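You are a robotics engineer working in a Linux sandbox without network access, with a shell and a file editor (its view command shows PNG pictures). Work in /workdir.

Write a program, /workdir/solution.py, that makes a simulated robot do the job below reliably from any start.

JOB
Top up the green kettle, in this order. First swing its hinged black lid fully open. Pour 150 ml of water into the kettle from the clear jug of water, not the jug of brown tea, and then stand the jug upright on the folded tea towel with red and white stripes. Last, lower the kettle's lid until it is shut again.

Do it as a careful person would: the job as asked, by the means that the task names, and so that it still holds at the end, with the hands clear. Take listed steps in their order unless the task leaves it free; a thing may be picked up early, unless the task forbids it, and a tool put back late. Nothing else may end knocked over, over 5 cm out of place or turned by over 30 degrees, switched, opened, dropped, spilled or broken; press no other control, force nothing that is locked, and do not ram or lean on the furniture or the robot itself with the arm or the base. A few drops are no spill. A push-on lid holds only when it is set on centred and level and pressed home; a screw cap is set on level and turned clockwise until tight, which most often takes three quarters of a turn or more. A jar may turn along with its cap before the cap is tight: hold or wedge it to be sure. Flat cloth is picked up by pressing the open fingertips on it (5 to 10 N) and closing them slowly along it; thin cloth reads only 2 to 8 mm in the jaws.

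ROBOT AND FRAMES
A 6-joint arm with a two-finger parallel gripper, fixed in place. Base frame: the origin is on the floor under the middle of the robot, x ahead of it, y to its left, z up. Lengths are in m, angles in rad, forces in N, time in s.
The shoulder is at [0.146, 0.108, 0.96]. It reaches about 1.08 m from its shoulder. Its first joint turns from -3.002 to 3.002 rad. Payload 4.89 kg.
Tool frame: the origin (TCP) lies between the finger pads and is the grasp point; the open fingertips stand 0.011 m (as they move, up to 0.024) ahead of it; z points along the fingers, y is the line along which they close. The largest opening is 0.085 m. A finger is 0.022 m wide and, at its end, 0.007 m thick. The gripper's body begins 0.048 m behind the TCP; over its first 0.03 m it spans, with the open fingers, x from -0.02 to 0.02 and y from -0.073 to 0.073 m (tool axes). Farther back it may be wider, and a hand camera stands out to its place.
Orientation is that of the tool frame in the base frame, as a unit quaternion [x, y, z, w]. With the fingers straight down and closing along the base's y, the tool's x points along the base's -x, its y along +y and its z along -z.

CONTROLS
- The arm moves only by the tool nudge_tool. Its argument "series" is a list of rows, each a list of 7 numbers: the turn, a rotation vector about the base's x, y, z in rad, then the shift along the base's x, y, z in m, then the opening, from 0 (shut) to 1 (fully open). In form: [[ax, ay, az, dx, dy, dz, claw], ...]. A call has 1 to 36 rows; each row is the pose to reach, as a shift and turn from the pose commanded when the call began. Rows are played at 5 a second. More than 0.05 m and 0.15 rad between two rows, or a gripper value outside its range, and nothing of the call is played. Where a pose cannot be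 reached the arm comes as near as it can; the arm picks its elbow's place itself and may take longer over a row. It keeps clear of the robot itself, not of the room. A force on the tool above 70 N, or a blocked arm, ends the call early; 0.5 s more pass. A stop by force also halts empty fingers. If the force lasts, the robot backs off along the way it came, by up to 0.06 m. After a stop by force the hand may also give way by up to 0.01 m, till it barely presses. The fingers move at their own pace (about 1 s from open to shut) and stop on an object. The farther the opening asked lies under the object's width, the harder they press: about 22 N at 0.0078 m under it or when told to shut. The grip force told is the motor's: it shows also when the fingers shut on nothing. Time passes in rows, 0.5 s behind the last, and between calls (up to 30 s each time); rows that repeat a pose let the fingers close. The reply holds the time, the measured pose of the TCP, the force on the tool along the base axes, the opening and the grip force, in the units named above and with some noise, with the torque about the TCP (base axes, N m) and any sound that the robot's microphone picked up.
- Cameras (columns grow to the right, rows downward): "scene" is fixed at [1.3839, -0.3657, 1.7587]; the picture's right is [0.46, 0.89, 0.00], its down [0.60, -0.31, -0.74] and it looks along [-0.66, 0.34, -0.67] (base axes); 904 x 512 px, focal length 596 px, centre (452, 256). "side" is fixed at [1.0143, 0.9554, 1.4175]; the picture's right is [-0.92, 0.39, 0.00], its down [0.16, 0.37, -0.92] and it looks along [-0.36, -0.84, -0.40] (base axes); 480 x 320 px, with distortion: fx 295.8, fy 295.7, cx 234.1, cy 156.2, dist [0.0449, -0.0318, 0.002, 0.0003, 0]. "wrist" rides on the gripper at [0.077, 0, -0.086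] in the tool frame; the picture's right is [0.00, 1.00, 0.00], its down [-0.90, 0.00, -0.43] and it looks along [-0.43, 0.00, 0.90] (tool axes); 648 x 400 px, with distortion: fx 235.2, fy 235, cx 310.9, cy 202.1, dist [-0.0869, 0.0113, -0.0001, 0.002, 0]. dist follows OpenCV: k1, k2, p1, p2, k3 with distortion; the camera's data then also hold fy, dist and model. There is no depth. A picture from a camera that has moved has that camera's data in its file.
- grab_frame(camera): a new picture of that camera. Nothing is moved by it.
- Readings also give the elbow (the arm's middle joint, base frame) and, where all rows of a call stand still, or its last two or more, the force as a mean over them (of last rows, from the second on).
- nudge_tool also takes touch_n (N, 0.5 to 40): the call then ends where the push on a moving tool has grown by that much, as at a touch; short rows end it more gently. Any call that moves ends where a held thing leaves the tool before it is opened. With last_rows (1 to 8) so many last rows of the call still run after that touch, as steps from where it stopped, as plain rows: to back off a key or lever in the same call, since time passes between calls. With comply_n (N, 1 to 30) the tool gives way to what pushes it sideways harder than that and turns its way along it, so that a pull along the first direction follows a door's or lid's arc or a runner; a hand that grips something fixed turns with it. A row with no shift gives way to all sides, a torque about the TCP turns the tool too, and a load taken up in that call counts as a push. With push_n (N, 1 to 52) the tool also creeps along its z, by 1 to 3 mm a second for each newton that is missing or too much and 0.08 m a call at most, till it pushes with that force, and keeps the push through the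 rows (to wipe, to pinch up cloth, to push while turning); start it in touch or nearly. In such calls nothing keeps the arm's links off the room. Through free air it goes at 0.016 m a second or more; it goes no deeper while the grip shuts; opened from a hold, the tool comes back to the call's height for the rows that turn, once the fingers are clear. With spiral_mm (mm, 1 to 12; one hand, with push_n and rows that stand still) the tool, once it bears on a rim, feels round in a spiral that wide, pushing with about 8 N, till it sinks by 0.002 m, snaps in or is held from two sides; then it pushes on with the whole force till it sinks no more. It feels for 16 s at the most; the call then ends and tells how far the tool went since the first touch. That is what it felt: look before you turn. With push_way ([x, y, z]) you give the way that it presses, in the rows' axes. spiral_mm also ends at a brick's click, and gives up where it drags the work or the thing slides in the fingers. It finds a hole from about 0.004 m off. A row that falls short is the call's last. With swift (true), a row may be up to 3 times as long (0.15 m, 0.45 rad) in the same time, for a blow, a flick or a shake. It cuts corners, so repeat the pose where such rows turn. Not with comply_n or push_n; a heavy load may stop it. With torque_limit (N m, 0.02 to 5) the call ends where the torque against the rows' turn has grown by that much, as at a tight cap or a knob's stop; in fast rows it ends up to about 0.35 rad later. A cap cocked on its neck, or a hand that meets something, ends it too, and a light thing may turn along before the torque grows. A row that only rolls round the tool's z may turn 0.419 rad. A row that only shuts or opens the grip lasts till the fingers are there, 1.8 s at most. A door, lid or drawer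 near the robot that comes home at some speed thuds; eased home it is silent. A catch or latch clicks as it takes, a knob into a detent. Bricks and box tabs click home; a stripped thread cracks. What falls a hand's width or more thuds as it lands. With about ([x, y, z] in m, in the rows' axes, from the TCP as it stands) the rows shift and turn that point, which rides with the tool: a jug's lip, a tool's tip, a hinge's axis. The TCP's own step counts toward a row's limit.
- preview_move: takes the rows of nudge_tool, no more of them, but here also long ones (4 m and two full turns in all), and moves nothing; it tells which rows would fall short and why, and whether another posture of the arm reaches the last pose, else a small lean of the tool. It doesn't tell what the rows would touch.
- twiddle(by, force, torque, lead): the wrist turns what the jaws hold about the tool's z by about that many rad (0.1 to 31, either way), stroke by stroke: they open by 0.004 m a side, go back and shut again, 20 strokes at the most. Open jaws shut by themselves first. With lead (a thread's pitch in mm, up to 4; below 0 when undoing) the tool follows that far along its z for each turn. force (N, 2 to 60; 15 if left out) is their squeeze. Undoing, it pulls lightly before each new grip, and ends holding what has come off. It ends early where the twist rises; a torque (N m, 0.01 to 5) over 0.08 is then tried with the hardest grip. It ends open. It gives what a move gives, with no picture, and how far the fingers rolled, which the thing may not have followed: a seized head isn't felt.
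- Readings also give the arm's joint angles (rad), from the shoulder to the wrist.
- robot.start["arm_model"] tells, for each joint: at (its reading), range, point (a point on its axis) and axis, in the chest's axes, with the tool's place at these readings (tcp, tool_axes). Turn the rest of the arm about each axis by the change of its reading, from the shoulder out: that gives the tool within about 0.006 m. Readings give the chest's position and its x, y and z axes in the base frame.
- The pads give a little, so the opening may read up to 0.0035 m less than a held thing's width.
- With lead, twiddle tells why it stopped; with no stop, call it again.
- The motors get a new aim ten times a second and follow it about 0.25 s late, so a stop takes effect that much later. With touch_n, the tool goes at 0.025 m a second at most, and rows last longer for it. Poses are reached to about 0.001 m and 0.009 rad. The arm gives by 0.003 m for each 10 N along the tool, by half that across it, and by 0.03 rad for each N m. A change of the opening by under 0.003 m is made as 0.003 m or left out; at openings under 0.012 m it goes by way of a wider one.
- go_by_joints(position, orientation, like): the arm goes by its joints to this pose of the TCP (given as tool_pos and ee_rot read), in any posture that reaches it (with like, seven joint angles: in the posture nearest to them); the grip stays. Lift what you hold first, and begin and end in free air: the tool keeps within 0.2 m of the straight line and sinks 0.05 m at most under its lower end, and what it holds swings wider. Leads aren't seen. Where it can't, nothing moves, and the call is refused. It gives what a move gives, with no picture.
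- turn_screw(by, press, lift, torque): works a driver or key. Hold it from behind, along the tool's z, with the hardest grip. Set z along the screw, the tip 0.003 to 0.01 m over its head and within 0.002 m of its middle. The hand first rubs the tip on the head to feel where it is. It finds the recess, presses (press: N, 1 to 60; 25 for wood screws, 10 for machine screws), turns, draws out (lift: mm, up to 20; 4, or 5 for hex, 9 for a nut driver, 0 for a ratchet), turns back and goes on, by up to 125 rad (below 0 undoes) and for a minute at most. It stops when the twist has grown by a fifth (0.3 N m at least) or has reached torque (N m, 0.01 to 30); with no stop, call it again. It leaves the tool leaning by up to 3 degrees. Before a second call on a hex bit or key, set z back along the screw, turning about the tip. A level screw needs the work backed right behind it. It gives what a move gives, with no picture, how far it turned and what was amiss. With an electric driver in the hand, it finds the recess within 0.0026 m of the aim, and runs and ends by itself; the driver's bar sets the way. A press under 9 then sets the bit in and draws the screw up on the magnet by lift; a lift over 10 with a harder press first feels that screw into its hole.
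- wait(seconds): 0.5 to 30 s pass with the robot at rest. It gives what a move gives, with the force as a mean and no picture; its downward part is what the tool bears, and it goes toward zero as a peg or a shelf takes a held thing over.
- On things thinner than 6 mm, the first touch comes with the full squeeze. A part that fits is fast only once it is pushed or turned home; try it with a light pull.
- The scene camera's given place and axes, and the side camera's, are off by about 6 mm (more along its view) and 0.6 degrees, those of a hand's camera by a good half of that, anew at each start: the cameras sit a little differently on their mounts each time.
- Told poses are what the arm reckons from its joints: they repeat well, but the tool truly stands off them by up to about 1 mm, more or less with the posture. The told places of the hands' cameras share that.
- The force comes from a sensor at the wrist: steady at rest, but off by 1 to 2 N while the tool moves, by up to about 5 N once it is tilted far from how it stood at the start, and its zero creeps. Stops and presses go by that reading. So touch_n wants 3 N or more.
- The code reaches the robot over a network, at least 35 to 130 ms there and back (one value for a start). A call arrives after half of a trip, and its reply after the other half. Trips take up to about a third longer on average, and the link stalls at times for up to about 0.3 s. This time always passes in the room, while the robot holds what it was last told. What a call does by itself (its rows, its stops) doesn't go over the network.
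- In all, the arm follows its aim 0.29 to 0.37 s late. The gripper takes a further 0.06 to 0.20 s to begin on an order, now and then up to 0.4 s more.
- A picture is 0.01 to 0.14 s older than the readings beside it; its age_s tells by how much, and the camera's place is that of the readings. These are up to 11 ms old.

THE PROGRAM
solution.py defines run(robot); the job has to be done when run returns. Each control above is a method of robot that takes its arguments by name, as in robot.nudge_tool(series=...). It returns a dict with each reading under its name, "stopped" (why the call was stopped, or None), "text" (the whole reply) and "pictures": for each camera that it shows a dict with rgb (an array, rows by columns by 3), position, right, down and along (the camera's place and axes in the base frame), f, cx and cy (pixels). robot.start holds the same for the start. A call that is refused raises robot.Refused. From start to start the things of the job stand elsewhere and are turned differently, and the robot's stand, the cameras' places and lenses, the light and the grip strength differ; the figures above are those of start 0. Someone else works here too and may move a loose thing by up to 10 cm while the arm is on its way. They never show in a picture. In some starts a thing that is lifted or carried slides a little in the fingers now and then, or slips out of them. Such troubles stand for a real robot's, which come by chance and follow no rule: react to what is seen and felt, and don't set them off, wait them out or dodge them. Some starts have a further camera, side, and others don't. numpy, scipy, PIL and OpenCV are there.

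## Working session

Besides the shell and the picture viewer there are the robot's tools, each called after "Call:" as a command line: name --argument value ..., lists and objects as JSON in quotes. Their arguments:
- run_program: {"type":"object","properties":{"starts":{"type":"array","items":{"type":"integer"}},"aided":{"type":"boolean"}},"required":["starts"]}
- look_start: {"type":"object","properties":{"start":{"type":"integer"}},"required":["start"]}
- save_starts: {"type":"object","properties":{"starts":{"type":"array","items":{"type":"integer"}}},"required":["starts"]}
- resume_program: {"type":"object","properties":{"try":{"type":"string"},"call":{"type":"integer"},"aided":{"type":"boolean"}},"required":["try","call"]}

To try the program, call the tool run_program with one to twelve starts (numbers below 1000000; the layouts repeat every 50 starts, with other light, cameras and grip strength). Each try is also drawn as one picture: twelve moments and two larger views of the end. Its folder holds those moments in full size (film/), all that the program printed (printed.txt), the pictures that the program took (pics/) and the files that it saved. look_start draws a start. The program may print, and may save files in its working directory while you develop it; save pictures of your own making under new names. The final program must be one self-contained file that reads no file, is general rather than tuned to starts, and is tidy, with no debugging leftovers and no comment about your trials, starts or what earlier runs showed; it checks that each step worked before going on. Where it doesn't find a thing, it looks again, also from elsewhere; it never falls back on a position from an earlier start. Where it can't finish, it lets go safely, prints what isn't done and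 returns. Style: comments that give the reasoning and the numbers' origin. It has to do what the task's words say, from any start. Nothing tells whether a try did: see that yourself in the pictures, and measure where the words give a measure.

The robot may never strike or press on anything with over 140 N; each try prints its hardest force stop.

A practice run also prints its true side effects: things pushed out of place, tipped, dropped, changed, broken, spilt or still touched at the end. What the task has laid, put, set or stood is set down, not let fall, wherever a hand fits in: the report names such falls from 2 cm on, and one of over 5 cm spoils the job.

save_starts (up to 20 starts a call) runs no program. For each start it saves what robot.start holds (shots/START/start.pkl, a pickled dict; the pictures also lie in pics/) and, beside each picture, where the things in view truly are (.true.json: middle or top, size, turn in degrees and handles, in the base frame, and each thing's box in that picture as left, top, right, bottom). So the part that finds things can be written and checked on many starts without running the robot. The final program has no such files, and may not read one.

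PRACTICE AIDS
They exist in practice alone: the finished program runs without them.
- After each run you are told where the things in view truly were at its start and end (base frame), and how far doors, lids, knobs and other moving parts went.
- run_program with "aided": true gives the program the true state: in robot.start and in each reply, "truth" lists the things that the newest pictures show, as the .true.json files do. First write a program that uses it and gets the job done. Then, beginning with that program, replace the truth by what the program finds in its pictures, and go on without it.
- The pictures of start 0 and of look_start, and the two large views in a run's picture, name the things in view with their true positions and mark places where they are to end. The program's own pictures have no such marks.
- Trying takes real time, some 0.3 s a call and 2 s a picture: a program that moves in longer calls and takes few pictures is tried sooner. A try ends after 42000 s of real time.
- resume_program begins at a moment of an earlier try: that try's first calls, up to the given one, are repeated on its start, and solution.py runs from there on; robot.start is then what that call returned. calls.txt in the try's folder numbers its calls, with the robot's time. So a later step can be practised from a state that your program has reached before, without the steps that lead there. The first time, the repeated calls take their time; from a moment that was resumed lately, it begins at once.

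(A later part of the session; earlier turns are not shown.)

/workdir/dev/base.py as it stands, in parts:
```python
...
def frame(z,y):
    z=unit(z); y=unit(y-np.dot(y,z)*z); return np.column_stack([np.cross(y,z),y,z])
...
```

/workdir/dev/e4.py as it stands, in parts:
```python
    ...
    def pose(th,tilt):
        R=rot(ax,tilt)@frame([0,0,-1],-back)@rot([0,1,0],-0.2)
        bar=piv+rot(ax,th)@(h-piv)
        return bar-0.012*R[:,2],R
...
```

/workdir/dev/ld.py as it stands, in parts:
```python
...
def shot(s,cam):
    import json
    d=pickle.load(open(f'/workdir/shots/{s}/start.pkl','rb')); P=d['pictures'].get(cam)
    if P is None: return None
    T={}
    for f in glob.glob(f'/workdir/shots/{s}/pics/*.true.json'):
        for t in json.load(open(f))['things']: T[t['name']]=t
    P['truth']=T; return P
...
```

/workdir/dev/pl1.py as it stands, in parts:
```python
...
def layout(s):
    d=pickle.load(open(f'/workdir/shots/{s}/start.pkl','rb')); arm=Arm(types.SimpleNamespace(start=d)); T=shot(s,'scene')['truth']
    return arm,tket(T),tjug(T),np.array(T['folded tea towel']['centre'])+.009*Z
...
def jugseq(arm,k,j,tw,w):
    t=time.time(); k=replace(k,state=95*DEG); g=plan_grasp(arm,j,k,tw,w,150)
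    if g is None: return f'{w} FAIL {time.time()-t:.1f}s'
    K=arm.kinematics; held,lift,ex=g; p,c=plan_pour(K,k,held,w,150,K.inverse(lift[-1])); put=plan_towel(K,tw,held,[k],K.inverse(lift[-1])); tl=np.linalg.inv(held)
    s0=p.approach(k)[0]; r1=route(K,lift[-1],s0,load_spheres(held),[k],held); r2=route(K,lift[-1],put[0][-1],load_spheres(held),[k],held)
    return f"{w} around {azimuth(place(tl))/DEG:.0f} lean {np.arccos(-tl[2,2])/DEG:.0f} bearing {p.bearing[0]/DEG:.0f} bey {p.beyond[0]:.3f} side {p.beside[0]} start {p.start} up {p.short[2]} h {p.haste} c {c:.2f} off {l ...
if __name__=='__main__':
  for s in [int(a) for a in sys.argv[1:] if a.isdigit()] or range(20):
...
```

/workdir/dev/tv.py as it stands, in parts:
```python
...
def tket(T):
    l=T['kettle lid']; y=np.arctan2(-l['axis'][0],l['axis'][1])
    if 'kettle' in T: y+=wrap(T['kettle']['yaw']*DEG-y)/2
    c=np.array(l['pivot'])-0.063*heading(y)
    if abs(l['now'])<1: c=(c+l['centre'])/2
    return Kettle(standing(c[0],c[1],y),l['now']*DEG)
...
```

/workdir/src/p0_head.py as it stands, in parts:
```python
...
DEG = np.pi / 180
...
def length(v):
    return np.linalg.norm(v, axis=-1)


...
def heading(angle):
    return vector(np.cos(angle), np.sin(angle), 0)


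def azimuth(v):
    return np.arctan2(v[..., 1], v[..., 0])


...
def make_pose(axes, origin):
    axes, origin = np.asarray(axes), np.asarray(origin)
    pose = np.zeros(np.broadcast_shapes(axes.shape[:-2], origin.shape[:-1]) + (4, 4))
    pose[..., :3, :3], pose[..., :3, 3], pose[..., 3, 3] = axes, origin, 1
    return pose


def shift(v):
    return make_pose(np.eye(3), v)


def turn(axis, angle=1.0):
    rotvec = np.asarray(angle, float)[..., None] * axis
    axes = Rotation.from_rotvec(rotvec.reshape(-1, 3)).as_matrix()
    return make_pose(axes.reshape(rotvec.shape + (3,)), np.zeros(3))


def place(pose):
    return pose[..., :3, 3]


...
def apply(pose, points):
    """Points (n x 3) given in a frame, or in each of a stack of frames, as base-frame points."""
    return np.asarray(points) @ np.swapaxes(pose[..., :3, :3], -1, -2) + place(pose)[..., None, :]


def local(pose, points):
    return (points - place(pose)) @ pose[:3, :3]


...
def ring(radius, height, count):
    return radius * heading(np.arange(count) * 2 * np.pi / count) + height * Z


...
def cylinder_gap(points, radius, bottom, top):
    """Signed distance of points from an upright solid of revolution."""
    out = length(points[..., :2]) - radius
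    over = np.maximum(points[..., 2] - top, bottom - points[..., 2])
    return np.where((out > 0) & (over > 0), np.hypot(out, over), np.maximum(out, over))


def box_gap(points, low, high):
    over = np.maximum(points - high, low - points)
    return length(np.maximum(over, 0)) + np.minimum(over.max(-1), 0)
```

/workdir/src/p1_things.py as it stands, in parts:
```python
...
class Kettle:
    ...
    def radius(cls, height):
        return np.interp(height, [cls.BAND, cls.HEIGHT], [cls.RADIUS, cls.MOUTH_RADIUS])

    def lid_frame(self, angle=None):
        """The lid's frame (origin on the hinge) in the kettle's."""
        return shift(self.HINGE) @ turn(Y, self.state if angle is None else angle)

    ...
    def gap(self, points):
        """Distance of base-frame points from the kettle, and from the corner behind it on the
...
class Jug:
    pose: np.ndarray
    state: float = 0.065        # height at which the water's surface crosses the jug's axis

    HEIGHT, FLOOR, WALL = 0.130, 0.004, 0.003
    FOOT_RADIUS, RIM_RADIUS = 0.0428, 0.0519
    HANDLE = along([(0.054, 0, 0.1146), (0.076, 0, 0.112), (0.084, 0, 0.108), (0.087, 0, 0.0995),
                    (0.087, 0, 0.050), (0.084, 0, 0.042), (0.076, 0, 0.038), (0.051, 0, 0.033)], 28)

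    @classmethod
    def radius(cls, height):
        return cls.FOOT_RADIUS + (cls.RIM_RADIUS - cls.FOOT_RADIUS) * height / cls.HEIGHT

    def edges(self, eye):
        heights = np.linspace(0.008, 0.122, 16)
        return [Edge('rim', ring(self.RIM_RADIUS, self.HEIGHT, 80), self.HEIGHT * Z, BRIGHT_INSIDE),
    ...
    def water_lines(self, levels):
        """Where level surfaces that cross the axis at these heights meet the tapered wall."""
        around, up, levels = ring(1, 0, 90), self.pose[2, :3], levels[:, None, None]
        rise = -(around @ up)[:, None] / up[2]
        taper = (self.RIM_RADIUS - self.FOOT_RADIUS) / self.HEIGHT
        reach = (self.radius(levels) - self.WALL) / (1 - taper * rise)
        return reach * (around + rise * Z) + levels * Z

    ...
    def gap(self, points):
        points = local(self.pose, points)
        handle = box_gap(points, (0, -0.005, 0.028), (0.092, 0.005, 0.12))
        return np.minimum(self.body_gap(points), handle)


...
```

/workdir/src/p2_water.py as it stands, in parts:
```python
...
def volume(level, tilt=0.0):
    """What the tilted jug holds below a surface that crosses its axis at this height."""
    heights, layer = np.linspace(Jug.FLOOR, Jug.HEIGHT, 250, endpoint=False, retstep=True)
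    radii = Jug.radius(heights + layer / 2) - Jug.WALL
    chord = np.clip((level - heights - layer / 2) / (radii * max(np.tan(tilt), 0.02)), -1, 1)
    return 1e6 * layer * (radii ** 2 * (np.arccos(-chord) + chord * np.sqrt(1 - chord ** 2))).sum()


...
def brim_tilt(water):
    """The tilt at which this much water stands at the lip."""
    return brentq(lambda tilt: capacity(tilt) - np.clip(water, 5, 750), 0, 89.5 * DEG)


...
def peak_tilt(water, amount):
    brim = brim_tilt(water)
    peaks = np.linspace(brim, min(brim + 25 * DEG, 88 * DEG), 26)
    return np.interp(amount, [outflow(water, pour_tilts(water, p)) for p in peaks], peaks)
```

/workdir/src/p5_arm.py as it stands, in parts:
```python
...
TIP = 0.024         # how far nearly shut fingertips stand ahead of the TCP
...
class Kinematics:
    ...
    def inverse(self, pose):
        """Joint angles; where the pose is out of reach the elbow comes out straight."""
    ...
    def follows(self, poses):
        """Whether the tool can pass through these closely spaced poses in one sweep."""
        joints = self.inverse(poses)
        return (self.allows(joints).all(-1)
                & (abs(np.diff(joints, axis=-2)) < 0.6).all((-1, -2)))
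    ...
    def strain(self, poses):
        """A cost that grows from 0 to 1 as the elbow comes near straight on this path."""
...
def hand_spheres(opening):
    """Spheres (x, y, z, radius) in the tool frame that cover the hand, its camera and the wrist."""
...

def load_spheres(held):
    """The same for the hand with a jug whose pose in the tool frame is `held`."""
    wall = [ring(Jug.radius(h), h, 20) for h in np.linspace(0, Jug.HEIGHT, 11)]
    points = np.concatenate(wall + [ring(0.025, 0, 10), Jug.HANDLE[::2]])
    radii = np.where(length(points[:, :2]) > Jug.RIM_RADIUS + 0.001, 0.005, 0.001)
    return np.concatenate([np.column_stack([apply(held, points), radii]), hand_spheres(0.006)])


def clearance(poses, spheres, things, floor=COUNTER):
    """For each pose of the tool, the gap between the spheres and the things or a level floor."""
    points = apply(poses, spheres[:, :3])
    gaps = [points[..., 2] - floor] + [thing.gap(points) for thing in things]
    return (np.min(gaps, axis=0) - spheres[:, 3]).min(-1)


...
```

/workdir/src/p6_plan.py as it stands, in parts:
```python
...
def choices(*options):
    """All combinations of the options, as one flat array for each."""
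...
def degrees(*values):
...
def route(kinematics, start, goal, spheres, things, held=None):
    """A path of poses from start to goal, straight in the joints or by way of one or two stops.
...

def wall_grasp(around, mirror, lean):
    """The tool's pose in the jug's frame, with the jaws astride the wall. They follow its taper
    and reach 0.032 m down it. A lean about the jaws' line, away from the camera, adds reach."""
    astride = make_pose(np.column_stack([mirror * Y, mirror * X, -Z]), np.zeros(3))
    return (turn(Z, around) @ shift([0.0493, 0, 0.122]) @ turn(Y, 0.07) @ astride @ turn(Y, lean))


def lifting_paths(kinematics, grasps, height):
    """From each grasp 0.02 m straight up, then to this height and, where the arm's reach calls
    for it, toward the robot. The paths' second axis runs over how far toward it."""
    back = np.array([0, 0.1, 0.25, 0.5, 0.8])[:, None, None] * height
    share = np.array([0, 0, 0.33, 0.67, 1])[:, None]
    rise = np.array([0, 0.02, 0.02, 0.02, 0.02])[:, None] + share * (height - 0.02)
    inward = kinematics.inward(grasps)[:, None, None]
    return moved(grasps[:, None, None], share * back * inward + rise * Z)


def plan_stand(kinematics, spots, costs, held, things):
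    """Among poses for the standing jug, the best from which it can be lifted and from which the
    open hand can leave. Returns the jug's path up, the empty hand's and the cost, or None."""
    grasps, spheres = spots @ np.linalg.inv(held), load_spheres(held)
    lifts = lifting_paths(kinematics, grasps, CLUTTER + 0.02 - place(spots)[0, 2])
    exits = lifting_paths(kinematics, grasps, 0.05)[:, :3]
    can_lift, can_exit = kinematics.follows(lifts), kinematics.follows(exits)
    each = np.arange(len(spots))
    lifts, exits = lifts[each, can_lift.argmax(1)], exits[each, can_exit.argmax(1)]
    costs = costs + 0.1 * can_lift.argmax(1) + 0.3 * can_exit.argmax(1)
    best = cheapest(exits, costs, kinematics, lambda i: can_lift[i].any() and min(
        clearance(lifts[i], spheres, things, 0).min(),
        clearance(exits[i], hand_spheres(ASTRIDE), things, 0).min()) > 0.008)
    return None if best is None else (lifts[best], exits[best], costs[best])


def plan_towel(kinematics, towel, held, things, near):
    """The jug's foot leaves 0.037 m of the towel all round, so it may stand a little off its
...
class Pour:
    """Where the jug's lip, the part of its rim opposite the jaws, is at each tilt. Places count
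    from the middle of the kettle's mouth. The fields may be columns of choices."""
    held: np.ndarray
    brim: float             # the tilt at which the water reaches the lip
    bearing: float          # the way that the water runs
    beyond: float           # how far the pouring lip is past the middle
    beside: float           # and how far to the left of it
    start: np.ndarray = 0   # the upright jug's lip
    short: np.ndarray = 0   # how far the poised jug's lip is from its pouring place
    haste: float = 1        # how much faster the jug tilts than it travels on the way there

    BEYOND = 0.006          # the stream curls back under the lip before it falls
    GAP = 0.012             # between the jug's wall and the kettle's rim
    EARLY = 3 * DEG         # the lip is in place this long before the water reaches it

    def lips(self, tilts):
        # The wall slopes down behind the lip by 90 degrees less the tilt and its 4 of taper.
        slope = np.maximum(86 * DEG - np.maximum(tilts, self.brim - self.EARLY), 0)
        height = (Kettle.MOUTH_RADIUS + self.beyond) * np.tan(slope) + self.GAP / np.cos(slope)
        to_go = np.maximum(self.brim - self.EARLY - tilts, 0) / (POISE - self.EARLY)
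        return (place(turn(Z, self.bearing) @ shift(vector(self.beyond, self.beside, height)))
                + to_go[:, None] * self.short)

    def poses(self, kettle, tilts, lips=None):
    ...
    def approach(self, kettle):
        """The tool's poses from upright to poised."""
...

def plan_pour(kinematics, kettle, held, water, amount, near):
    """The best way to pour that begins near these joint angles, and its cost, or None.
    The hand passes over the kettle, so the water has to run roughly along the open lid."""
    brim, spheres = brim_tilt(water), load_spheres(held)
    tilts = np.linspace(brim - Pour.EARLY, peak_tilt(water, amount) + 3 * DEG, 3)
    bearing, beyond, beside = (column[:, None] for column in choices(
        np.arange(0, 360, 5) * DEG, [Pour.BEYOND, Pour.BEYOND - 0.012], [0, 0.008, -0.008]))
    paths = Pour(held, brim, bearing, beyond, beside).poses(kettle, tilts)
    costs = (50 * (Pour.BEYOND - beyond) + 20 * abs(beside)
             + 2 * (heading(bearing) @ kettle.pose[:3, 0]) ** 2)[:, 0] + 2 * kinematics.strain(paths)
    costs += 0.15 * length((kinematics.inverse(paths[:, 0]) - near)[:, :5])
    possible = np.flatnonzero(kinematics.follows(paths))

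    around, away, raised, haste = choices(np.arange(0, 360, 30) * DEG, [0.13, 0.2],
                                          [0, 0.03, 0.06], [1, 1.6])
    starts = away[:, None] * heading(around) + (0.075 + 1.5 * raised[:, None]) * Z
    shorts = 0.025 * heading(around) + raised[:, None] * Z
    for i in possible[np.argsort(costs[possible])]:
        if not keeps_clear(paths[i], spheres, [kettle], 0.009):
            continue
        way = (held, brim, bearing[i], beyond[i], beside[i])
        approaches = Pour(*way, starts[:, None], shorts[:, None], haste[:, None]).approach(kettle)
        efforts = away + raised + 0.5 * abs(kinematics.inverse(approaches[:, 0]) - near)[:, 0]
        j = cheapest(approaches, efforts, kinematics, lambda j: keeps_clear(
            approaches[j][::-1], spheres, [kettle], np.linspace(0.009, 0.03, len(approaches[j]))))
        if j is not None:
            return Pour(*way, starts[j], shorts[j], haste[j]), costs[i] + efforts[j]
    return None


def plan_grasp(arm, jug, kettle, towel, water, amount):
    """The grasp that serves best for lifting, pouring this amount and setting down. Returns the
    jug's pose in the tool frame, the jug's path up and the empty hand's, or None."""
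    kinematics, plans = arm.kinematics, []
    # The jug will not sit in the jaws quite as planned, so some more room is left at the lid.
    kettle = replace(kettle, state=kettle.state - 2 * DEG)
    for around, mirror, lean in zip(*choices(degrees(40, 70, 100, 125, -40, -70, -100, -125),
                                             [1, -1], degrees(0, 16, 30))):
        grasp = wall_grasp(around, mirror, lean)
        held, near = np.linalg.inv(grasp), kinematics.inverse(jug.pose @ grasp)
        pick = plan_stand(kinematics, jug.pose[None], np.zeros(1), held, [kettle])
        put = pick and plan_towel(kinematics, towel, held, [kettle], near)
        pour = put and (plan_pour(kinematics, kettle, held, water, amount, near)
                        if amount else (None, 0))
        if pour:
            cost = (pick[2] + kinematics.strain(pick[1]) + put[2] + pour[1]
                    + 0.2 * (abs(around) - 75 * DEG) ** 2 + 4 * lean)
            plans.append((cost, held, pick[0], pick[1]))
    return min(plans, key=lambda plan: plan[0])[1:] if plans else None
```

```bash
cd /workdir && cat > dev/ed.py <<'E'
def sub(f,a,b,n=1):
    f='/workdir/'+f; s=open(f).read(); assert s.count(a)>=1,(f,a); open(f,'w').write(s.replace(a,b,n))
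def cut(f,a,b,new=''):
    f='/workdir/'+f; s=open(f).read(); i=s.index(a); j=s.index(b,i) if b else len(s); open(f,'w').write(s[:i]+new+s[j:])
E
cd dev && python - <<'E'
from ed import *
P6='src/p6_plan.py'; P5='src/p5_arm.py'
cut(P6,'def wall_grasp','def lifting_paths','''def wall_grasp(around, mirror, lean, bite):
    """The tool's pose in the jug's frame, with the jaws astride the wall. They follow its taper
    and reach `bite` down it. A lean about the jaws' line, away from the camera, adds reach."""
    astride = make_pose(np.column_stack([mirror * Y, mirror * X, -Z]), np.zeros(3))
    return (turn(Z, around) @ shift([Jug.RIM_RADIUS - 0.002, 0, Jug.HEIGHT]) @ turn(Y, Jug.TAPER)
            @ astride @ shift((bite - TIP) * Z) @ turn(Y, lean))


def bite_of(held):
    """How far the fingertips reach down the wall of a jug with this pose in the tool frame."""
    return Jug.HEIGHT - local(held, TIP * Z)[2]


''')
sub(P6,"exits = lifting_paths(kinematics, grasps, 0.05)[:, :3]","exits = lifting_paths(kinematics, grasps, bite_of(held) + 0.02)[:, :3]")
sub('src/p1_things.py',"    FOOT_RADIUS, RIM_RADIUS = 0.0428, 0.0519\n","    FOOT_RADIUS, RIM_RADIUS = 0.0428, 0.0519\n    TAPER = (RIM_RADIUS - FOOT_RADIUS) / HEIGHT\n")
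sub('src/p1_things.py',"cls.FOOT_RADIUS + (cls.RIM_RADIUS - cls.FOOT_RADIUS) * height / cls.HEIGHT","cls.FOOT_RADIUS + cls.TAPER * height")
sub('src/p1_things.py',"        taper = (self.RIM_RADIUS - self.FOOT_RADIUS) / self.HEIGHT\n","")
sub('src/p1_things.py',"(1 - taper * rise)","(1 - self.TAPER * rise)")
cut(P5,'def load_spheres','def clearance','''def load_spheres(held):
    """The same for the hand with a jug whose pose in the tool frame is `held`. The jug may creep
    round its axis in the jaws, so room is kept on both sides of its handle."""
    wall = [ring(Jug.radius(h), h, 20) for h in np.linspace(0, Jug.HEIGHT, 11)]
    handles = apply(turn(Z, [-8 * DEG, 8 * DEG]), Jug.HANDLE[::2])
    points = np.concatenate([*wall, ring(0.025, 0, 10), *handles])
    radii = np.where(length(points[:, :2]) > Jug.RIM_RADIUS + 0.001, 0.005, 0.001)
    return np.concatenate([np.column_stack([apply(held, points), radii]), hand_spheres(0.006)])


''')
sub(P6,"def plan_pour(kinematics, kettle, held, water, amount, near):","def plan_pour(kinematics, kettle, held, water, amount, near, margin=0.007):")
sub(P6,"spheres, [kettle], 0.009):","spheres, [kettle], margin):")
sub(P6,"np.linspace(0.009, 0.03, len(approaches[j]))))","margin + np.linspace(0, 0.02, approaches.shape[1])))")
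cut(P6,'def plan_grasp',None,'''def plan_grasp(kinematics, jug, kettle, towel, amount):
    """The grasp that serves best for lifting, pouring this amount and setting down. Returns the
    jug's pose in the tool frame, the jug's path up and the empty hand's, or None."""
    # A deep bite holds best, but the inner finger is to stay out of the water.
    bite, plans = np.clip(Jug.HEIGHT - jug.state - 0.006, 0.032, 0.048), []
    for around, mirror, lean in zip(*choices(degrees(40, 70, 100, 125, -40, -70, -100, -125),
                                             [1, -1], degrees(0, 16, 30))):
        grasp = wall_grasp(around, mirror, lean, bite)
        held, near = np.linalg.inv(grasp), kinematics.inverse(jug.pose @ grasp)
        pick = plan_stand(kinematics, jug.pose[None], np.zeros(1), held, [kettle])
        put = pick and plan_towel(kinematics, towel, held, [kettle], near)
        # The jug will not sit in the jaws quite as planned, so some more room is asked for here.
        pour = put and (plan_pour(kinematics, kettle, held, volume(jug.state), amount, near, 0.011)
                        if amount else (None, 0))
        if pour:
            cost = (pick[2] + kinematics.strain(pick[1]) + put[2] + pour[1]
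                    + 0.2 * (abs(around) - 75 * DEG) ** 2 + 4 * lean)
            plans.append((cost, held, pick[0], pick[1]))
    return min(plans, key=lambda plan: plan[0])[1:] if plans else None


''')
E
cat > pl2.py <<'E'
from pl1 import *
def level(w): return brentq(lambda l: volume(l)-w,0.01,0.125)
def jugseq(arm,k,j,tw,w):
    t=time.time(); k=replace(k,state=95*DEG); K=arm.kinematics; g=plan_grasp(K,replace(j,state=level(w)),k,tw,150)
    if g is None: return f'{w} FAIL {time.time()-t:.1f}s'
    t=time.time()-t
    held,lift,ex=g; near=K.inverse(lift[-1]); p,c=plan_pour(K,k,held,w,150,near); put=plan_towel(K,tw,held,[k],near); tl=np.linalg.inv(held)
    s0=p.approach(k)[0]; r1=route(K,lift[-1],s0,load_spheres(held),[k],held); r2=route(K,s0,put[0][-1],load_spheres(held),[k],held)
    rng=np.random.default_rng(0); ok=''
    for i in range(6):
        h=shift([0,0,0.003*i])@turn(rng.normal(size=3)*DEG)@held
        q=plan_pour(K,k,h,w,150,near); ok+=('x' if q is None else '.' if q[0].beyond[0]>0 and q[0].beside[0]==0 else 'b' if q[0].beyond[0]<0 else 's')+('' if plan_towel(K,tw,h,[k],near) else 'T')
    return f"{w} bite {bite_of(held)*1000:.0f} ar {azimuth(place(tl))/DEG:.0f} lean {np.arccos(-tl[2,2])/DEG:.0f} brg {p.bearing[0]/DEG:.0f} bey {p.beyond[0]*1000:.0f} side {p.beside[0]*1000:.0f} up {p.short[2]} c {c:.2f} off {length(place(put[0][0]@held)-tw)*1000:.0f} rt {'FAIL' if r1 is None else len(r1)} {'FAIL' if r2 is None else len(r2)} {t:.1f}s {ok}"
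if __name__=='__main__':
  print([ (w,round(level(w)*1000)) for w in (320,400,450,480)])
  for s in [int(a) for a in sys.argv[1:] if a.isdigit()] or range(20):
    arm,k,j,tw=layout(s)
    print(s,' | '.join(jugseq(arm,k,j,tw,w) for w in (320,460)),flush=True)
E
timeout 560 python pl2.py
```

```text
[(320, 61), (400, 74), (450, 82), (480, 87)]
0 320 bite 48 ar -70 lean 4 brg 70 bey -6 side 8 up 0.0 c 2.82 off 0 rt 207 146 2.0s ..xb.x | 460 bite 39 ar -70 lean 16 brg 60 bey 6 side 0 up 0.0 c 1.29 off 0 rt 141 158 2.7s ......
1 320 bite 48 ar -70 lean 4 brg 250 bey 6 side 0 up 0.0 c 0.29 off 0 rt 35 63 2.4s ...... | 460 bite 40 ar -70 lean 4 brg 250 bey 6 side 0 up 0.0 c 0.26 off 0 rt 36 63 1.9s ......
2 320 FAIL 1.8s | 460 bite 39 ar 100 lean 16 brg 255 bey 6 side 0 up 0.0 c 0.57 off 0 rt 60 80 1.9s ......
3 320 bite 45 ar -100 lean 30 brg 210 bey 6 side -8 up 0.03 c 1.39 off 0 rt 64 81 3.7s sssss. | 460 bite 40 ar -70 lean 4 brg 215 bey 6 side -8 up 0.03 c 1.63 off 0 rt 40 89 3.3s sss.s.
4 320 bite 48 ar 40 lean 4 brg 240 bey 6 side 0 up 0.06 c 0.35 off 0 rt 88 55 4.7s ...... | 460 bite 40 ar 40 lean 4 brg 235 bey 6 side 0 up 0.03 c 0.31 off 0 rt 78 51 3.5s ......
5 320 bite 48 ar 40 lean 4 brg 250 bey 6 side 0 up 0.0 c 0.33 off 12 rt 23 78 2.7s ...... | 460 bite 40 ar 40 lean 4 brg 250 bey 6 side 0 up 0.0 c 0.30 off 12 rt 23 79 2.0s ......
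6 320 bite 48 ar -70 lean 4 brg 215 bey 6 side 0 up 0.03 c 1.23 off 0 rt 54 71 3.7s .ss..s | 460 bite 40 ar -70 lean 4 brg 215 bey 6 side -8 up 0.03 c 1.36 off 0 rt 55 70 3.5s sss.s.
7 320 bite 48 ar 70 lean 4 brg 110 bey 6 side 0 up 0.06 c 0.74 off 0 rt 57 95 3.2s ...... | 460 bite 40 ar 70 lean 4 brg 110 bey 6 side 0 up 0.06 c 0.71 off 0 rt 79 118 2.7s ......
8 320 bite 48 ar 70 lean 4 brg 85 bey 6 side 0 up 0.06 c 0.45 off 0 rt 43 49 1.5s ...... | 460 bite 40 ar -70 lean 4 brg 265 bey 6 side 0 up 0.0 c 0.35 off 0 rt 36 53 1.5s ......
9 320 bite 48 ar 40 lean 4 brg 220 bey 6 side 0 up 0.03 c 1.19 off 0 rt 66 91 2.7s ...... | 460 bite 40 ar 40 lean 4 brg 220 bey 6 side 0 up 0.03 c 1.15 off 0 rt 66 91 2.2s ......
10 320 FAIL 3.6s | 460 bite 40 ar 70 lean 4 brg 110 bey 6 side 0 up 0.06 c 2.18 off 0 rt 38 57 4.4s ....s.
11 320 bite 48 ar 40 lean 4 brg 220 bey 6 side 0 up 0.03 c 0.65 off 0 rt 41 95 2.9s ...... | 460 bite 40 ar 40 lean 4 brg 220 bey 6 side 0 up 0.03 c 0.63 off 0 rt 41 96 2.9s ......
12 320 bite 48 ar 70 lean 4 brg 95 bey 6 side 0 up 0.06 c 0.68 off 0 rt 57 79 2.7s ...... | 460 bite 40 ar -40 lean 4 brg 100 bey 6 side 0 up 0.06 c 0.52 off 0 rt 56 93 2.4s ......
13 320 bite 48 ar -70 lean 4 brg 100 bey 6 side 0 up 0.06 c 0.69 off 0 rt 56 71 4.7s ...... | 460 bite 40 ar -70 lean 4 brg 100 bey 6 side 0 up 0.06 c 0.65 off 0 rt 57 71 4.2s ......
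14 320 bite 48 ar -70 lean 4 brg 215 bey 6 side 0 up 0.03 c 1.12 off 0 rt 27 37 1.6s ...... | 460 bite 40 ar -70 lean 4 brg 215 bey 6 side -8 up 0.03 c 1.25 off 0 rt 28 37 1.8s sss.s.
15 320 bite 48 ar -70 lean 4 brg 75 bey 6 side 0 up 0.06 c 0.83 off 0 rt 99 135 3.3s ...... | 460 bite 40 ar 100 lean 4 brg 235 bey 6 side 0 up 0.0 c 0.76 off 0 rt 70 72 3.0s ......
16 320 bite 48 ar 70 lean 4 brg 30 bey 6 side -8 up 0.03 c 2.83 off 0 rt 79 150 4.8s ssbssb | 460 bite 40 ar 100 lean 4 brg 120 bey 6 side 8 up 0.06 c 1.70 off 0 rt 102 144 3.8s ssssss
17 320 bite 48 ar 70 lean 4 brg 265 bey 6 side 0 up 0.0 c 0.33 off 0 rt 27 62 3.5s ...... | 460 bite 40 ar 70 lean 4 brg 265 bey 6 side 0 up 0.0 c 0.30 off 0 rt 27 62 2.9s ......
18 320 bite 48 ar 70 lean 4 brg 210 bey 6 side -8 up 0.06 c 1.37 off 0 rt 36 68 3.3s ssssss | 460 bite 40 ar 70 lean 4 brg 210 bey 6 side -8 up 0.06 c 1.34 off 0 rt 37 68 3.3s ss.sss
19 320 bite 45 ar -70 lean 30 brg 115 bey 6 side 8 up 0.06 c 2.02 off 0 rt 105 117 2.8s ssssss | 460 bite 40 ar -100 lean 4 brg 115 bey 6 side 8 up 0.06 c 2.09 off 0 rt 87 98 3.1s ssssss
```

```bash
cd /workdir/dev && cat > pl3.py <<'E'
from pl2 import *
for s in [int(a) for a in sys.argv[1:]]:
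    arm,k,j,tw=layout(s); K=arm.kinematics; k=replace(k,state=95*DEG); w=320; b=K.base
    print(s,f'kettle {place(k.pose)} rk {length((place(k.pose)-b)[:2]):.2f} az {azimuth(place(k.pose)-b)/DEG:.0f} yaw {azimuth(k.pose[:3,0])/DEG:.0f} rj {length((place(j.pose)-b)[:2]):.2f} jaz {azimuth(place(j.pose)-b)/DEG:.0f} jyaw {azimuth(j.pose[:3,0])/DEG:.0f} rt {length((tw-b)[:2]):.2f}')
    for mirror in (1,-1):
      for lean in (-16,0,16,30):
        o=[]
        for around in (40,70,100,125,-40,-70,-100,-125):
            g=wall_grasp(around*DEG,mirror,lean*DEG,0.048); held=np.linalg.inv(g); near=K.inverse(j.pose@g)
            pick=plan_stand(K,j.pose[None],np.zeros(1),held,[k]); put=plan_towel(K,tw,held,[k],near)
            brim=brim_tilt(w); tilts=np.linspace(brim-Pour.EARLY,peak_tilt(w,150)+3*DEG,3); br=np.arange(0,360,5)[:,None]*DEG
            paths=Pour(held,brim,br,0.006+0*br,0*br).poses(k,tilts); ok=K.follows(paths)
            c=clearance(paths[ok],load_spheres(held),[k]).min(-1) if ok.any() else np.array([-1])
            o.append(f"{around}:{'P' if pick else '-'}{'T' if put else '-'}{c.max()*1000:.0f}@{br[ok][c.argmax(),0]/DEG if ok.any() else 0:.0f}")
        print('  ',mirror,lean,' '.join(o),''.join('#' if x else '.' for x in ok[::2]))
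E
python pl3.py 2 10 0 16
```

```text
2 kettle [ 0.88 -0.03  0.87] rk 0.82 az -2 yaw -179 rj 0.83 jaz 11 jyaw 19 rt 0.91
   1 -16 40:PT11@275 70:PT11@275 100:PT11@275 125:PT6@275 -40:-T8@270 -70:-T3@145 -100:-T4@150 -125:-T2@155 ...............##############.......
   1 0 40:-T7@260 70:PT7@260 100:PT7@260 125:PT4@260 -40:-T7@260 -70:PT6@230 -100:-T6@230 -125:-T6@230 .............##############.........
   1 16 40:-T6@230 70:-T6@230 100:-T6@230 125:PT2@210 -40:PT6@230 -70:PT6@230 -100:-T6@230 -125:PT6@230 ...........#############............
   1 30 40:-T3@205 70:-T3@210 100:-T6@210 125:-T2@210 -40:-T4@210 -70:-T3@200 -100:-T5@210 -125:PT2@200 .........#############..............
   -1 -16 40:-T11@220 70:-T11@220 100:-T12@220 125:PT2@210 -40:-T11@220 -70:-T11@220 -100:-T12@220 -125:PT6@215 ........#..############.............
   -1 0 40:-T11@240 70:-T11@240 100:PT12@260 125:PT4@260 -40:-T11@240 -70:-T11@240 -100:-T12@90 -125:-T6@90 .........#...############.#.........
   -1 16 40:PT11@275 70:-T11@275 100:PT12@275 125:PT6@275 -40:-T8@270 -70:-T3@145 -100:-T4@150 -125:-T2@155 ...............###########.##.......
   -1 30 40:PT3@160 70:-T3@160 100:PT4@160 125:PT2@160 -40:-T3@160 -70:-T3@160 -100:-T4@160 -125:-T2@160 ................###########.##......
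10 kettle [ 0.77 -0.26  0.87] rk 0.75 az -20 yaw 82 rj 0.63 jaz 2 jyaw -78 rt 0.73
   1 -16 40:PT3@180 70:PT3@165 100:PT4@165 125:PT2@165 -40:-T3@165 -70:PT-4@150 -100:PT-5@175 -125:PT-4@150 .............###############........
   1 0 40:PT4@130 70:PT3@135 100:PT4@150 125:PT2@160 -40:PT3@130 -70:PT3@125 -100:PT5@130 -125:PT2@130 ...........###############..........
   1 16 40:PT7@105 70:PT7@105 100:PT7@105 125:PT6@105 -40:PT7@105 -70:PT7@105 -100:PT7@105 -125:PT6@105 .........###############............
   1 30 40:PT8@110 70:-T8@110 100:PT8@110 125:PT6@105 -40:PT8@110 -70:PT8@110 -100:PT8@110 -125:PT6@110 ........#############...............
   -1 -16 40:PT11@110 70:PT11@110 100:PT12@110 125:PT6@105 -40:PT11@110 -70:PT11@110 -100:PT11@110 -125:PT6@110 ......#..############..#............
   -1 0 40:PT4@130 70:PT3@135 100:PT4@150 125:PT2@160 -40:PT3@130 -70:PT3@125 -100:PT5@130 -125:PT2@130 .......#...############.##..........
   -1 16 40:PT3@180 70:PT3@165 100:PT4@165 125:PT2@165 -40:PT3@165 -70:PT-4@150 -100:PT-5@175 -125:PT-4@150 .........#...###########.###........
   -1 30 40:PT-1@185 70:PT-1@185 100:PT-1@185 125:PT-1@185 -40:PT-4@185 -70:-T-5@260 -100:PT-5@260 -125:PT-5@260 ..............###########.###.......
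0 kettle [ 0.8  -0.38  0.87] rk 0.83 az -27 yaw 129 rj 0.83 jaz 15 jyaw -38 rt 0.87
   1 -16 40:-T10@220 70:-T10@220 100:PT10@220 125:PT6@220 -40:-T7@215 -70:PT-1@120 -100:PT-1@120 -125:PT-1@120 ............##############..........
   1 0 40:-T11@220 70:-T11@220 100:-T12@220 125:PT6@220 -40:PT8@215 -70:PT3@180 -100:PT4@180 -125:PT2@180 ..........##############............
   1 16 40:-T3@155 70:-T3@150 100:-T5@190 125:-T2@150 -40:-T4@190 -70:PT3@180 -100:PT4@150 -125:PT2@180 ........#############...............
   1 30 40:PT3@155 70:-T3@150 100:-T4@155 125:-T2@145 -40:-T3@160 -70:PT3@180 -100:PT4@150 -125:PT2@180 .......############.................
   -1 -16 40:-T3@155 70:-T3@150 100:-T5@190 125:-T2@150 -40:PT4@190 -70:PT3@50 -100:PT4@150 -125:PT3@50 .....#..#############...............
   -1 0 40:-T6@215 70:-T9@215 100:-T6@215 125:PT6@215 -40:PT8@215 -70:PT5@70 -100:PT5@70 -125:PT2@180 .......#..############..............
   -1 16 40:-T11@220 70:-T11@220 100:PT11@220 125:PT6@220 -40:-T7@215 -70:PT-1@120 -100:PT-1@120 -125:PT-1@120 ............############.#..........
   -1 30 40:-T-1@135 70:PT-1@135 100:PT-2@235 125:PT-1@135 -40:-T-2@135 -70:-T-0@135 -100:PT-2@135 -125:PT-0@135 ..............###########.#.........
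16 kettle [ 0.66 -0.11  0.87] rk 0.61 az -11 yaw 74 rj 0.60 jaz 13 jyaw 72 rt 0.86
   1 -16 40:PT9@50 70:PT9@50 100:PT9@50 125:PT6@50 -40:PT9@50 -70:PT9@50 -100:PT9@50 -125:PT5@50 .....##.......###################...
   1 0 40:PT4@120 70:PT3@30 100:PT4@150 125:PT3@30 -40:PT3@30 -70:PT3@30 -100:PT5@125 -125:PT2@120 ...###......###################.....
   1 16 40:PT7@95 70:PT7@95 100:PT6@100 125:PT6@95 -40:PT6@100 -70:PT7@95 -100:PT6@100 -125:PT6@100 .###......###################.......
   1 30 40:PT10@110 70:PT10@110 100:PT10@110 125:PT6@95 -40:PT10@110 -70:-T10@110 -100:-T10@110 -125:-T6@95 ##.......##################.........
   -1 -16 40:PT11@110 70:PT11@110 100:PT12@105 125:PT6@95 -40:PT11@110 -70:PT11@105 -100:PT12@105 -125:PT6@100 .###...#..###########...#####.......
   -1 0 40:PT4@120 70:PT3@30 100:PT4@150 125:PT3@30 -40:PT3@30 -70:PT3@30 -100:PT5@125 -125:PT2@120 ...###..#...###########..######.....
   -1 16 40:PT7@50 70:PT7@50 100:PT7@50 125:PT6@50 -40:PT7@50 -70:PT7@50 -100:PT7@50 -125:PT5@50 .....##...#...##########..#######...
   -1 30 40:PT3@340 70:PT-1@70 100:PT-2@75 125:-T-1@80 -40:PT11@340 -70:PT11@340 -100:PT12@340 -125:PT6@340 .......##......###########.########.
```

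```bash
cd /workdir/dev && cat > pl4.py <<'E'
from pl2 import *
def parts(k,points):
    offsets = points - place(k.pose)
    corner = np.maximum(box_gap(offsets, (0.09, -0.5, 0), (0.5, 0.03, 0.2)), 0.13 - length(offsets[..., :2]))
    p = local(k.pose, points); on_lid = local(k.lid_frame(), p) + k.HINGE[0] * X
    return dict(corner=corner,body=cylinder_gap(p,k.radius(p[...,2]),0,k.HEIGHT),lid=cylinder_gap(on_lid,k.LID_RADIUS,k.LID_UNDER,k.LID_TOP),spout=length(p-[-0.075,0,0.19])-0.012)
for s,g,brs in [(10,(70,1,0),range(120,200,10)),(2,(70,1,0),range(220,280,10))]:
    arm,k,j,tw=layout(s); K=arm.kinematics; k=replace(k,state=95*DEG); w=320
    held=np.linalg.inv(wall_grasp(g[0]*DEG,g[1],g[2]*DEG,0.048)); sp=load_spheres(held); nh=len(hand_spheres(0.006))
    brim=brim_tilt(w); tilts=np.linspace(brim-Pour.EARLY,peak_tilt(w,150)+3*DEG,3)
    for b in brs:
        P=Pour(held,brim,b*DEG,0.006,0).poses(k,tilts); d=parts(k,apply(P,sp[:,:3]))
        print(s,b,K.follows(P),' '.join(f"{n}: jug {((v-sp[:,3])[:,:-nh].min(1)*1000).round()} hand {(v-sp[:,3])[:,-nh:].min()*1000:.0f}" for n,v in d.items()))
E
python pl4.py; python - <<'E'
import sys; sys.path.insert(0,'/workdir/dev')
from pl1 import *
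for s in range(20):
    T=shot(s,'scene')['truth']; k=tket(T)
    near=[(round(length((np.array(t['centre'])-place(k.pose))[:2]),3),n,((np.array(t['centre'])-place(k.pose))[:2]).round(2).tolist(),t.get('size')) for n,t in T.items() if 'centre' in t and 'kettle' not in n and t['centre'][2]>0.93]
    print(s,sorted(near)[:2])
E
```

```text
10 120 True corner: jug [5. 3. 7.] hand 106 body: jug [11. 11. 12.] hand 76 lid: jug [45. 41. 36.] hand 0 spout: jug [20. 20. 20.] hand 99
10 130 True corner: jug [5. 3. 3.] hand 102 body: jug [11. 11. 12.] hand 76 lid: jug [39. 35. 30.] hand 6 spout: jug [30. 28. 27.] hand 104
10 140 True corner: jug [5. 3. 3.] hand 100 body: jug [11. 11. 12.] hand 76 lid: jug [32. 28. 24.] hand 5 spout: jug [40. 37. 34.] hand 107
10 150 True corner: jug [5. 3. 3.] hand 98 body: jug [11. 11. 12.] hand 76 lid: jug [26. 23. 20.] hand 6 spout: jug [48. 44. 39.] hand 105
10 160 True corner: jug [5. 3. 3.] hand 97 body: jug [11. 11. 12.] hand 76 lid: jug [21. 19. 16.] hand 7 spout: jug [55. 49. 43.] hand 101
10 170 True corner: jug [5. 3. 3.] hand 97 body: jug [11. 11. 12.] hand 76 lid: jug [16. 15. 13.] hand 10 spout: jug [62. 54. 46.] hand 98
10 180 True corner: jug [7. 3. 3.] hand 97 body: jug [11. 11. 12.] hand 76 lid: jug [8. 8. 7.] hand 16 spout: jug [67. 57. 47.] hand 94
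10 190 True corner: jug [7. 3. 3.] hand 97 body: jug [11. 11. 12.] hand 76 lid: jug [-2. -3. -3.] hand 24 spout: jug [72. 59. 48.] hand 90
2 220 True corner: jug [15. 15. 21.] hand 100 body: jug [11. 11. 12.] hand 76 lid: jug [44. 40. 35.] hand 1 spout: jug [22. 21. 21.] hand 100
2 230 True corner: jug [26. 25. 29.] hand 105 body: jug [11. 11. 12.] hand 76 lid: jug [38. 34. 29.] hand 6 spout: jug [31. 29. 28.] hand 104
2 240 True corner: jug [36. 35. 37.] hand 110 body: jug [11. 11. 12.] hand 76 lid: jug [32. 28. 23.] hand 5 spout: jug [41. 38. 34.] hand 107
2 250 True corner: jug [47. 46. 46.] hand 115 body: jug [11. 11. 12.] hand 76 lid: jug [26. 22. 19.] hand 6 spout: jug [49. 45. 40.] hand 104
2 260 True corner: jug [58. 56. 55.] hand 110 body: jug [11. 11. 12.] hand 76 lid: jug [21. 18. 16.] hand 7 spout: jug [56. 50. 44.] hand 101
2 270 False corner: jug [68. 64. 64.] hand 106 body: jug [11. 11. 12.] hand 76 lid: jug [16. 14. 13.] hand 11 spout: jug [62. 54. 46.] hand 97
0 [(np.float64(0.581), 'water jug', [0.08, 0.58], [0.146, 0.099, 0.13])]
1 [(np.float64(0.278), 'water jug', [0.07, 0.27], [0.146, 0.099, 0.13])]
2 [(np.float64(0.187), 'water jug', [0.02, 0.19], [0.146, 0.099, 0.13])]
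3 [(np.float64(0.354), 'water jug', [0.08, 0.34], [0.146, 0.099, 0.13])]
4 [(np.float64(0.259), 'water jug', [-0.03, 0.26], [0.146, 0.099, 0.13])]
5 [(np.float64(0.25), 'water jug', [0.11, 0.22], [0.146, 0.099, 0.13])]
6 [(np.float64(0.312), 'water jug', [-0.01, 0.31], [0.146, 0.099, 0.13])]
7 [(np.float64(0.231), 'water jug', [-0.01, 0.23], [0.146, 0.099, 0.13])]
8 [(np.float64(0.17), 'water jug', [0.03, 0.17], [0.146, 0.099, 0.13])]
9 [(np.float64(0.527), 'water jug', [0.11, 0.52], [0.146, 0.099, 0.13])]
10 [(np.float64(0.272), 'water jug', [-0.07, 0.26], [0.146, 0.099, 0.13])]
11 [(np.float64(0.283), 'water jug', [0.05, 0.28], [0.146, 0.099, 0.13])]
12 [(np.float64(0.287), 'water jug', [0.1, 0.27], [0.146, 0.099, 0.13])]
13 [(np.float64(0.442), 'water jug', [-0.02, 0.44], [0.146, 0.099, 0.13])]
14 [(np.float64(0.172), 'water jug', [0.04, 0.17], [0.146, 0.099, 0.13])]
15 [(np.float64(0.224), 'water jug', [-0.0, 0.22], [0.146, 0.099, 0.13])]
16 [(np.float64(0.272), 'water jug', [-0.0, 0.27], [0.146, 0.099, 0.13])]
17 [(np.float64(0.242), 'water jug', [0.02, 0.24], [0.146, 0.099, 0.13])]
18 [(np.float64(0.272), 'water jug', [-0.08, 0.26], [0.146, 0.099, 0.13])]
19 [(np.float64(0.386), 'water jug', [0.09, 0.38], [0.146, 0.099, 0.13])]
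```

```bash
cd /workdir/dev && python - <<'E'
from ed import *
P6='src/p6_plan.py'
sub(P6,"""    beside: float           # and how far to the left of it
""","""    beside: float           # and how far to the left of it
    gap: float              # between the jug's wall and the kettle's rim
""")
sub(P6,"    GAP = 0.012             # between the jug's wall and the kettle's rim\n","")
sub(P6,"self.GAP / np.cos(slope)","self.gap / np.cos(slope)")
cut(P6,"    bearing, beyond, beside = (column","    costs += 0.15 * length","""    bearing, beyond, beside, gap = (column[:, None] for column in choices(
        np.arange(0, 360, 5) * DEG, [Pour.BEYOND, Pour.BEYOND - 0.012], [0, 0.008, -0.008],
        [0.014, 0.024]))
    paths = Pour(held, brim, bearing, beyond, beside, gap).poses(kettle, tilts)
    costs = (50 * (Pour.BEYOND - beyond) + 20 * abs(beside) + 20 * gap
             + 2 * (heading(bearing) @ kettle.pose[:3, 0]) ** 2)[:, 0] + 2 * kinematics.strain(paths)
""")
sub(P6,"bearing[i], beyond[i], beside[i])","bearing[i], beyond[i], beside[i], gap[i])")
sub(P6,"near, 0.011)","near, 0.01)")
sub('dev/pl2.py',"up {p.short[2]}","gap {p.gap[0]*1000:.0f}")
E
(timeout 560 python pl2.py 0 1 2 3 4 5 6 7 8 9 > /tmp/a.txt &  timeout 560 python pl2.py 10 11 12 13 14 15 16 17 18 19 > /tmp/b.txt; wait); cat /tmp/a.txt /tmp/b.txt
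```

```text
[(320, 61), (400, 74), (450, 82), (480, 87)]
0 320 bite 47 ar 100 lean 16 brg 230 bey 6 side 8 gap 24 c 1.49 off 0 rt 35 95 4.0s ss.s.. | 460 bite 39 ar -70 lean 16 brg 60 bey 6 side 0 gap 14 c 1.59 off 0 rt 141 158 5.0s ......
1 320 bite 48 ar -70 lean 4 brg 250 bey 6 side 0 gap 14 c 0.57 off 0 rt 49 79 2.8s ...... | 460 bite 40 ar -70 lean 4 brg 250 bey 6 side 0 gap 14 c 0.54 off 0 rt 49 79 1.9s ......
2 320 bite 48 ar 100 lean 4 brg 245 bey 6 side 0 gap 14 c 1.26 off 12 rt 16 31 2.3s s..sss | 460 bite 39 ar 100 lean 16 brg 255 bey 6 side 0 gap 14 c 0.86 off 0 rt 60 80 2.5s ......
3 320 bite 48 ar -70 lean 4 brg 170 bey 6 side 0 gap 24 c 1.14 off 0 rt 70 113 5.0s ...... | 460 bite 40 ar -100 lean 4 brg 170 bey 6 side 0 gap 24 c 1.11 off 0 rt 67 106 4.4s ......
4 320 bite 48 ar 40 lean 4 brg 240 bey 6 side 0 gap 14 c 0.64 off 0 rt 88 55 6.3s ...... | 460 bite 40 ar 40 lean 4 brg 235 bey 6 side 0 gap 14 c 0.60 off 0 rt 78 51 2.7s ......
5 320 bite 48 ar 40 lean 4 brg 250 bey 6 side 0 gap 14 c 0.61 off 12 rt 23 78 2.3s ...... | 460 bite 40 ar 40 lean 4 brg 250 bey 6 side 0 gap 14 c 0.58 off 12 rt 23 79 2.1s ......
6 320 bite 48 ar -70 lean 4 brg 175 bey 6 side 0 gap 24 c 1.07 off 0 rt 68 87 4.8s ...... | 460 bite 40 ar -100 lean 4 brg 175 bey 6 side 0 gap 24 c 1.07 off 0 rt 75 95 4.7s ......
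7 320 bite 48 ar 100 lean 4 brg 130 bey 6 side 0 gap 24 c 0.96 off 0 rt 110 135 3.2s ...... | 460 bite 40 ar 100 lean 4 brg 130 bey 6 side 0 gap 24 c 0.92 off 0 rt 111 170 2.6s ......
8 320 bite 48 ar 70 lean 4 brg 85 bey 6 side 0 gap 14 c 0.73 off 0 rt 43 49 1.5s ...... | 460 bite 40 ar -70 lean 4 brg 265 bey 6 side 0 gap 14 c 0.64 off 0 rt 36 53 1.4s ......
9 320 bite 48 ar 40 lean 4 brg 185 bey 6 side 0 gap 24 c 1.17 off 0 rt 63 88 3.2s ...... | 460 bite 40 ar 40 lean 4 brg 185 bey 6 side 0 gap 24 c 1.12 off 0 rt 63 88 2.2s ......
[(320, 61), (400, 74), (450, 82), (480, 87)]
10 320 bite 48 ar 70 lean 4 brg 170 bey 6 side 0 gap 24 c 1.15 off 0 rt 53 74 5.6s ...... | 460 bite 40 ar 100 lean 4 brg 170 bey 6 side 0 gap 24 c 1.12 off 0 rt 52 75 5.5s ......
11 320 bite 48 ar 40 lean 4 brg 215 bey 6 side 0 gap 14 c 0.82 off 0 rt 40 94 3.3s ...... | 460 bite 40 ar 40 lean 4 brg 215 bey 6 side 0 gap 14 c 0.79 off 0 rt 40 95 2.9s ......
12 320 bite 48 ar -40 lean 4 brg 100 bey 6 side 0 gap 14 c 0.85 off 0 rt 56 93 2.9s ...... | 460 bite 40 ar -40 lean 4 brg 100 bey 6 side 0 gap 14 c 0.80 off 0 rt 56 93 2.5s ......
13 320 bite 48 ar -70 lean 4 brg 100 bey 6 side 0 gap 14 c 0.97 off 0 rt 56 71 7.0s ...... | 460 bite 40 ar -70 lean 4 brg 100 bey 6 side 0 gap 14 c 0.93 off 0 rt 57 71 5.5s ......
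14 320 bite 48 ar -70 lean 4 brg 180 bey 6 side 0 gap 24 c 1.07 off 0 rt 48 54 1.9s ...... | 460 bite 40 ar 40 lean 4 brg 180 bey 6 side 0 gap 24 c 0.89 off 0 rt 49 73 2.2s ......
15 320 bite 48 ar 70 lean 4 brg 235 bey 6 side 0 gap 14 c 0.83 off 0 rt 59 65 4.6s ...... | 460 bite 40 ar 100 lean 4 brg 235 bey 6 side 0 gap 14 c 1.06 off 0 rt 70 72 2.8s ......
16 320 bite 48 ar 100 lean 4 brg 165 bey 6 side 0 gap 24 c 1.08 off 0 rt 101 125 5.7s ..s... | 460 bite 40 ar 100 lean 4 brg 165 bey 6 side 0 gap 24 c 1.03 off 0 rt 101 128 4.6s ......
17 320 bite 48 ar 70 lean 4 brg 265 bey 6 side 0 gap 14 c 0.61 off 0 rt 27 62 3.2s ...... | 460 bite 40 ar 70 lean 4 brg 265 bey 6 side 0 gap 14 c 0.58 off 0 rt 27 62 3.6s ......
18 320 bite 48 ar -100 lean 4 brg 175 bey 6 side 0 gap 24 c 0.96 off 0 rt 49 72 4.3s ..s... | 460 bite 40 ar -100 lean 4 brg 175 bey 6 side 0 gap 24 c 0.92 off 0 rt 50 71 4.6s ......
19 320 bite 48 ar 100 lean 4 brg 165 bey 6 side 0 gap 24 c 1.30 off 0 rt 79 101 3.9s ..s... | 460 bite 40 ar 100 lean 4 brg 165 bey 6 side 0 gap 24 c 1.25 off 0 rt 81 101 4.2s ......
```

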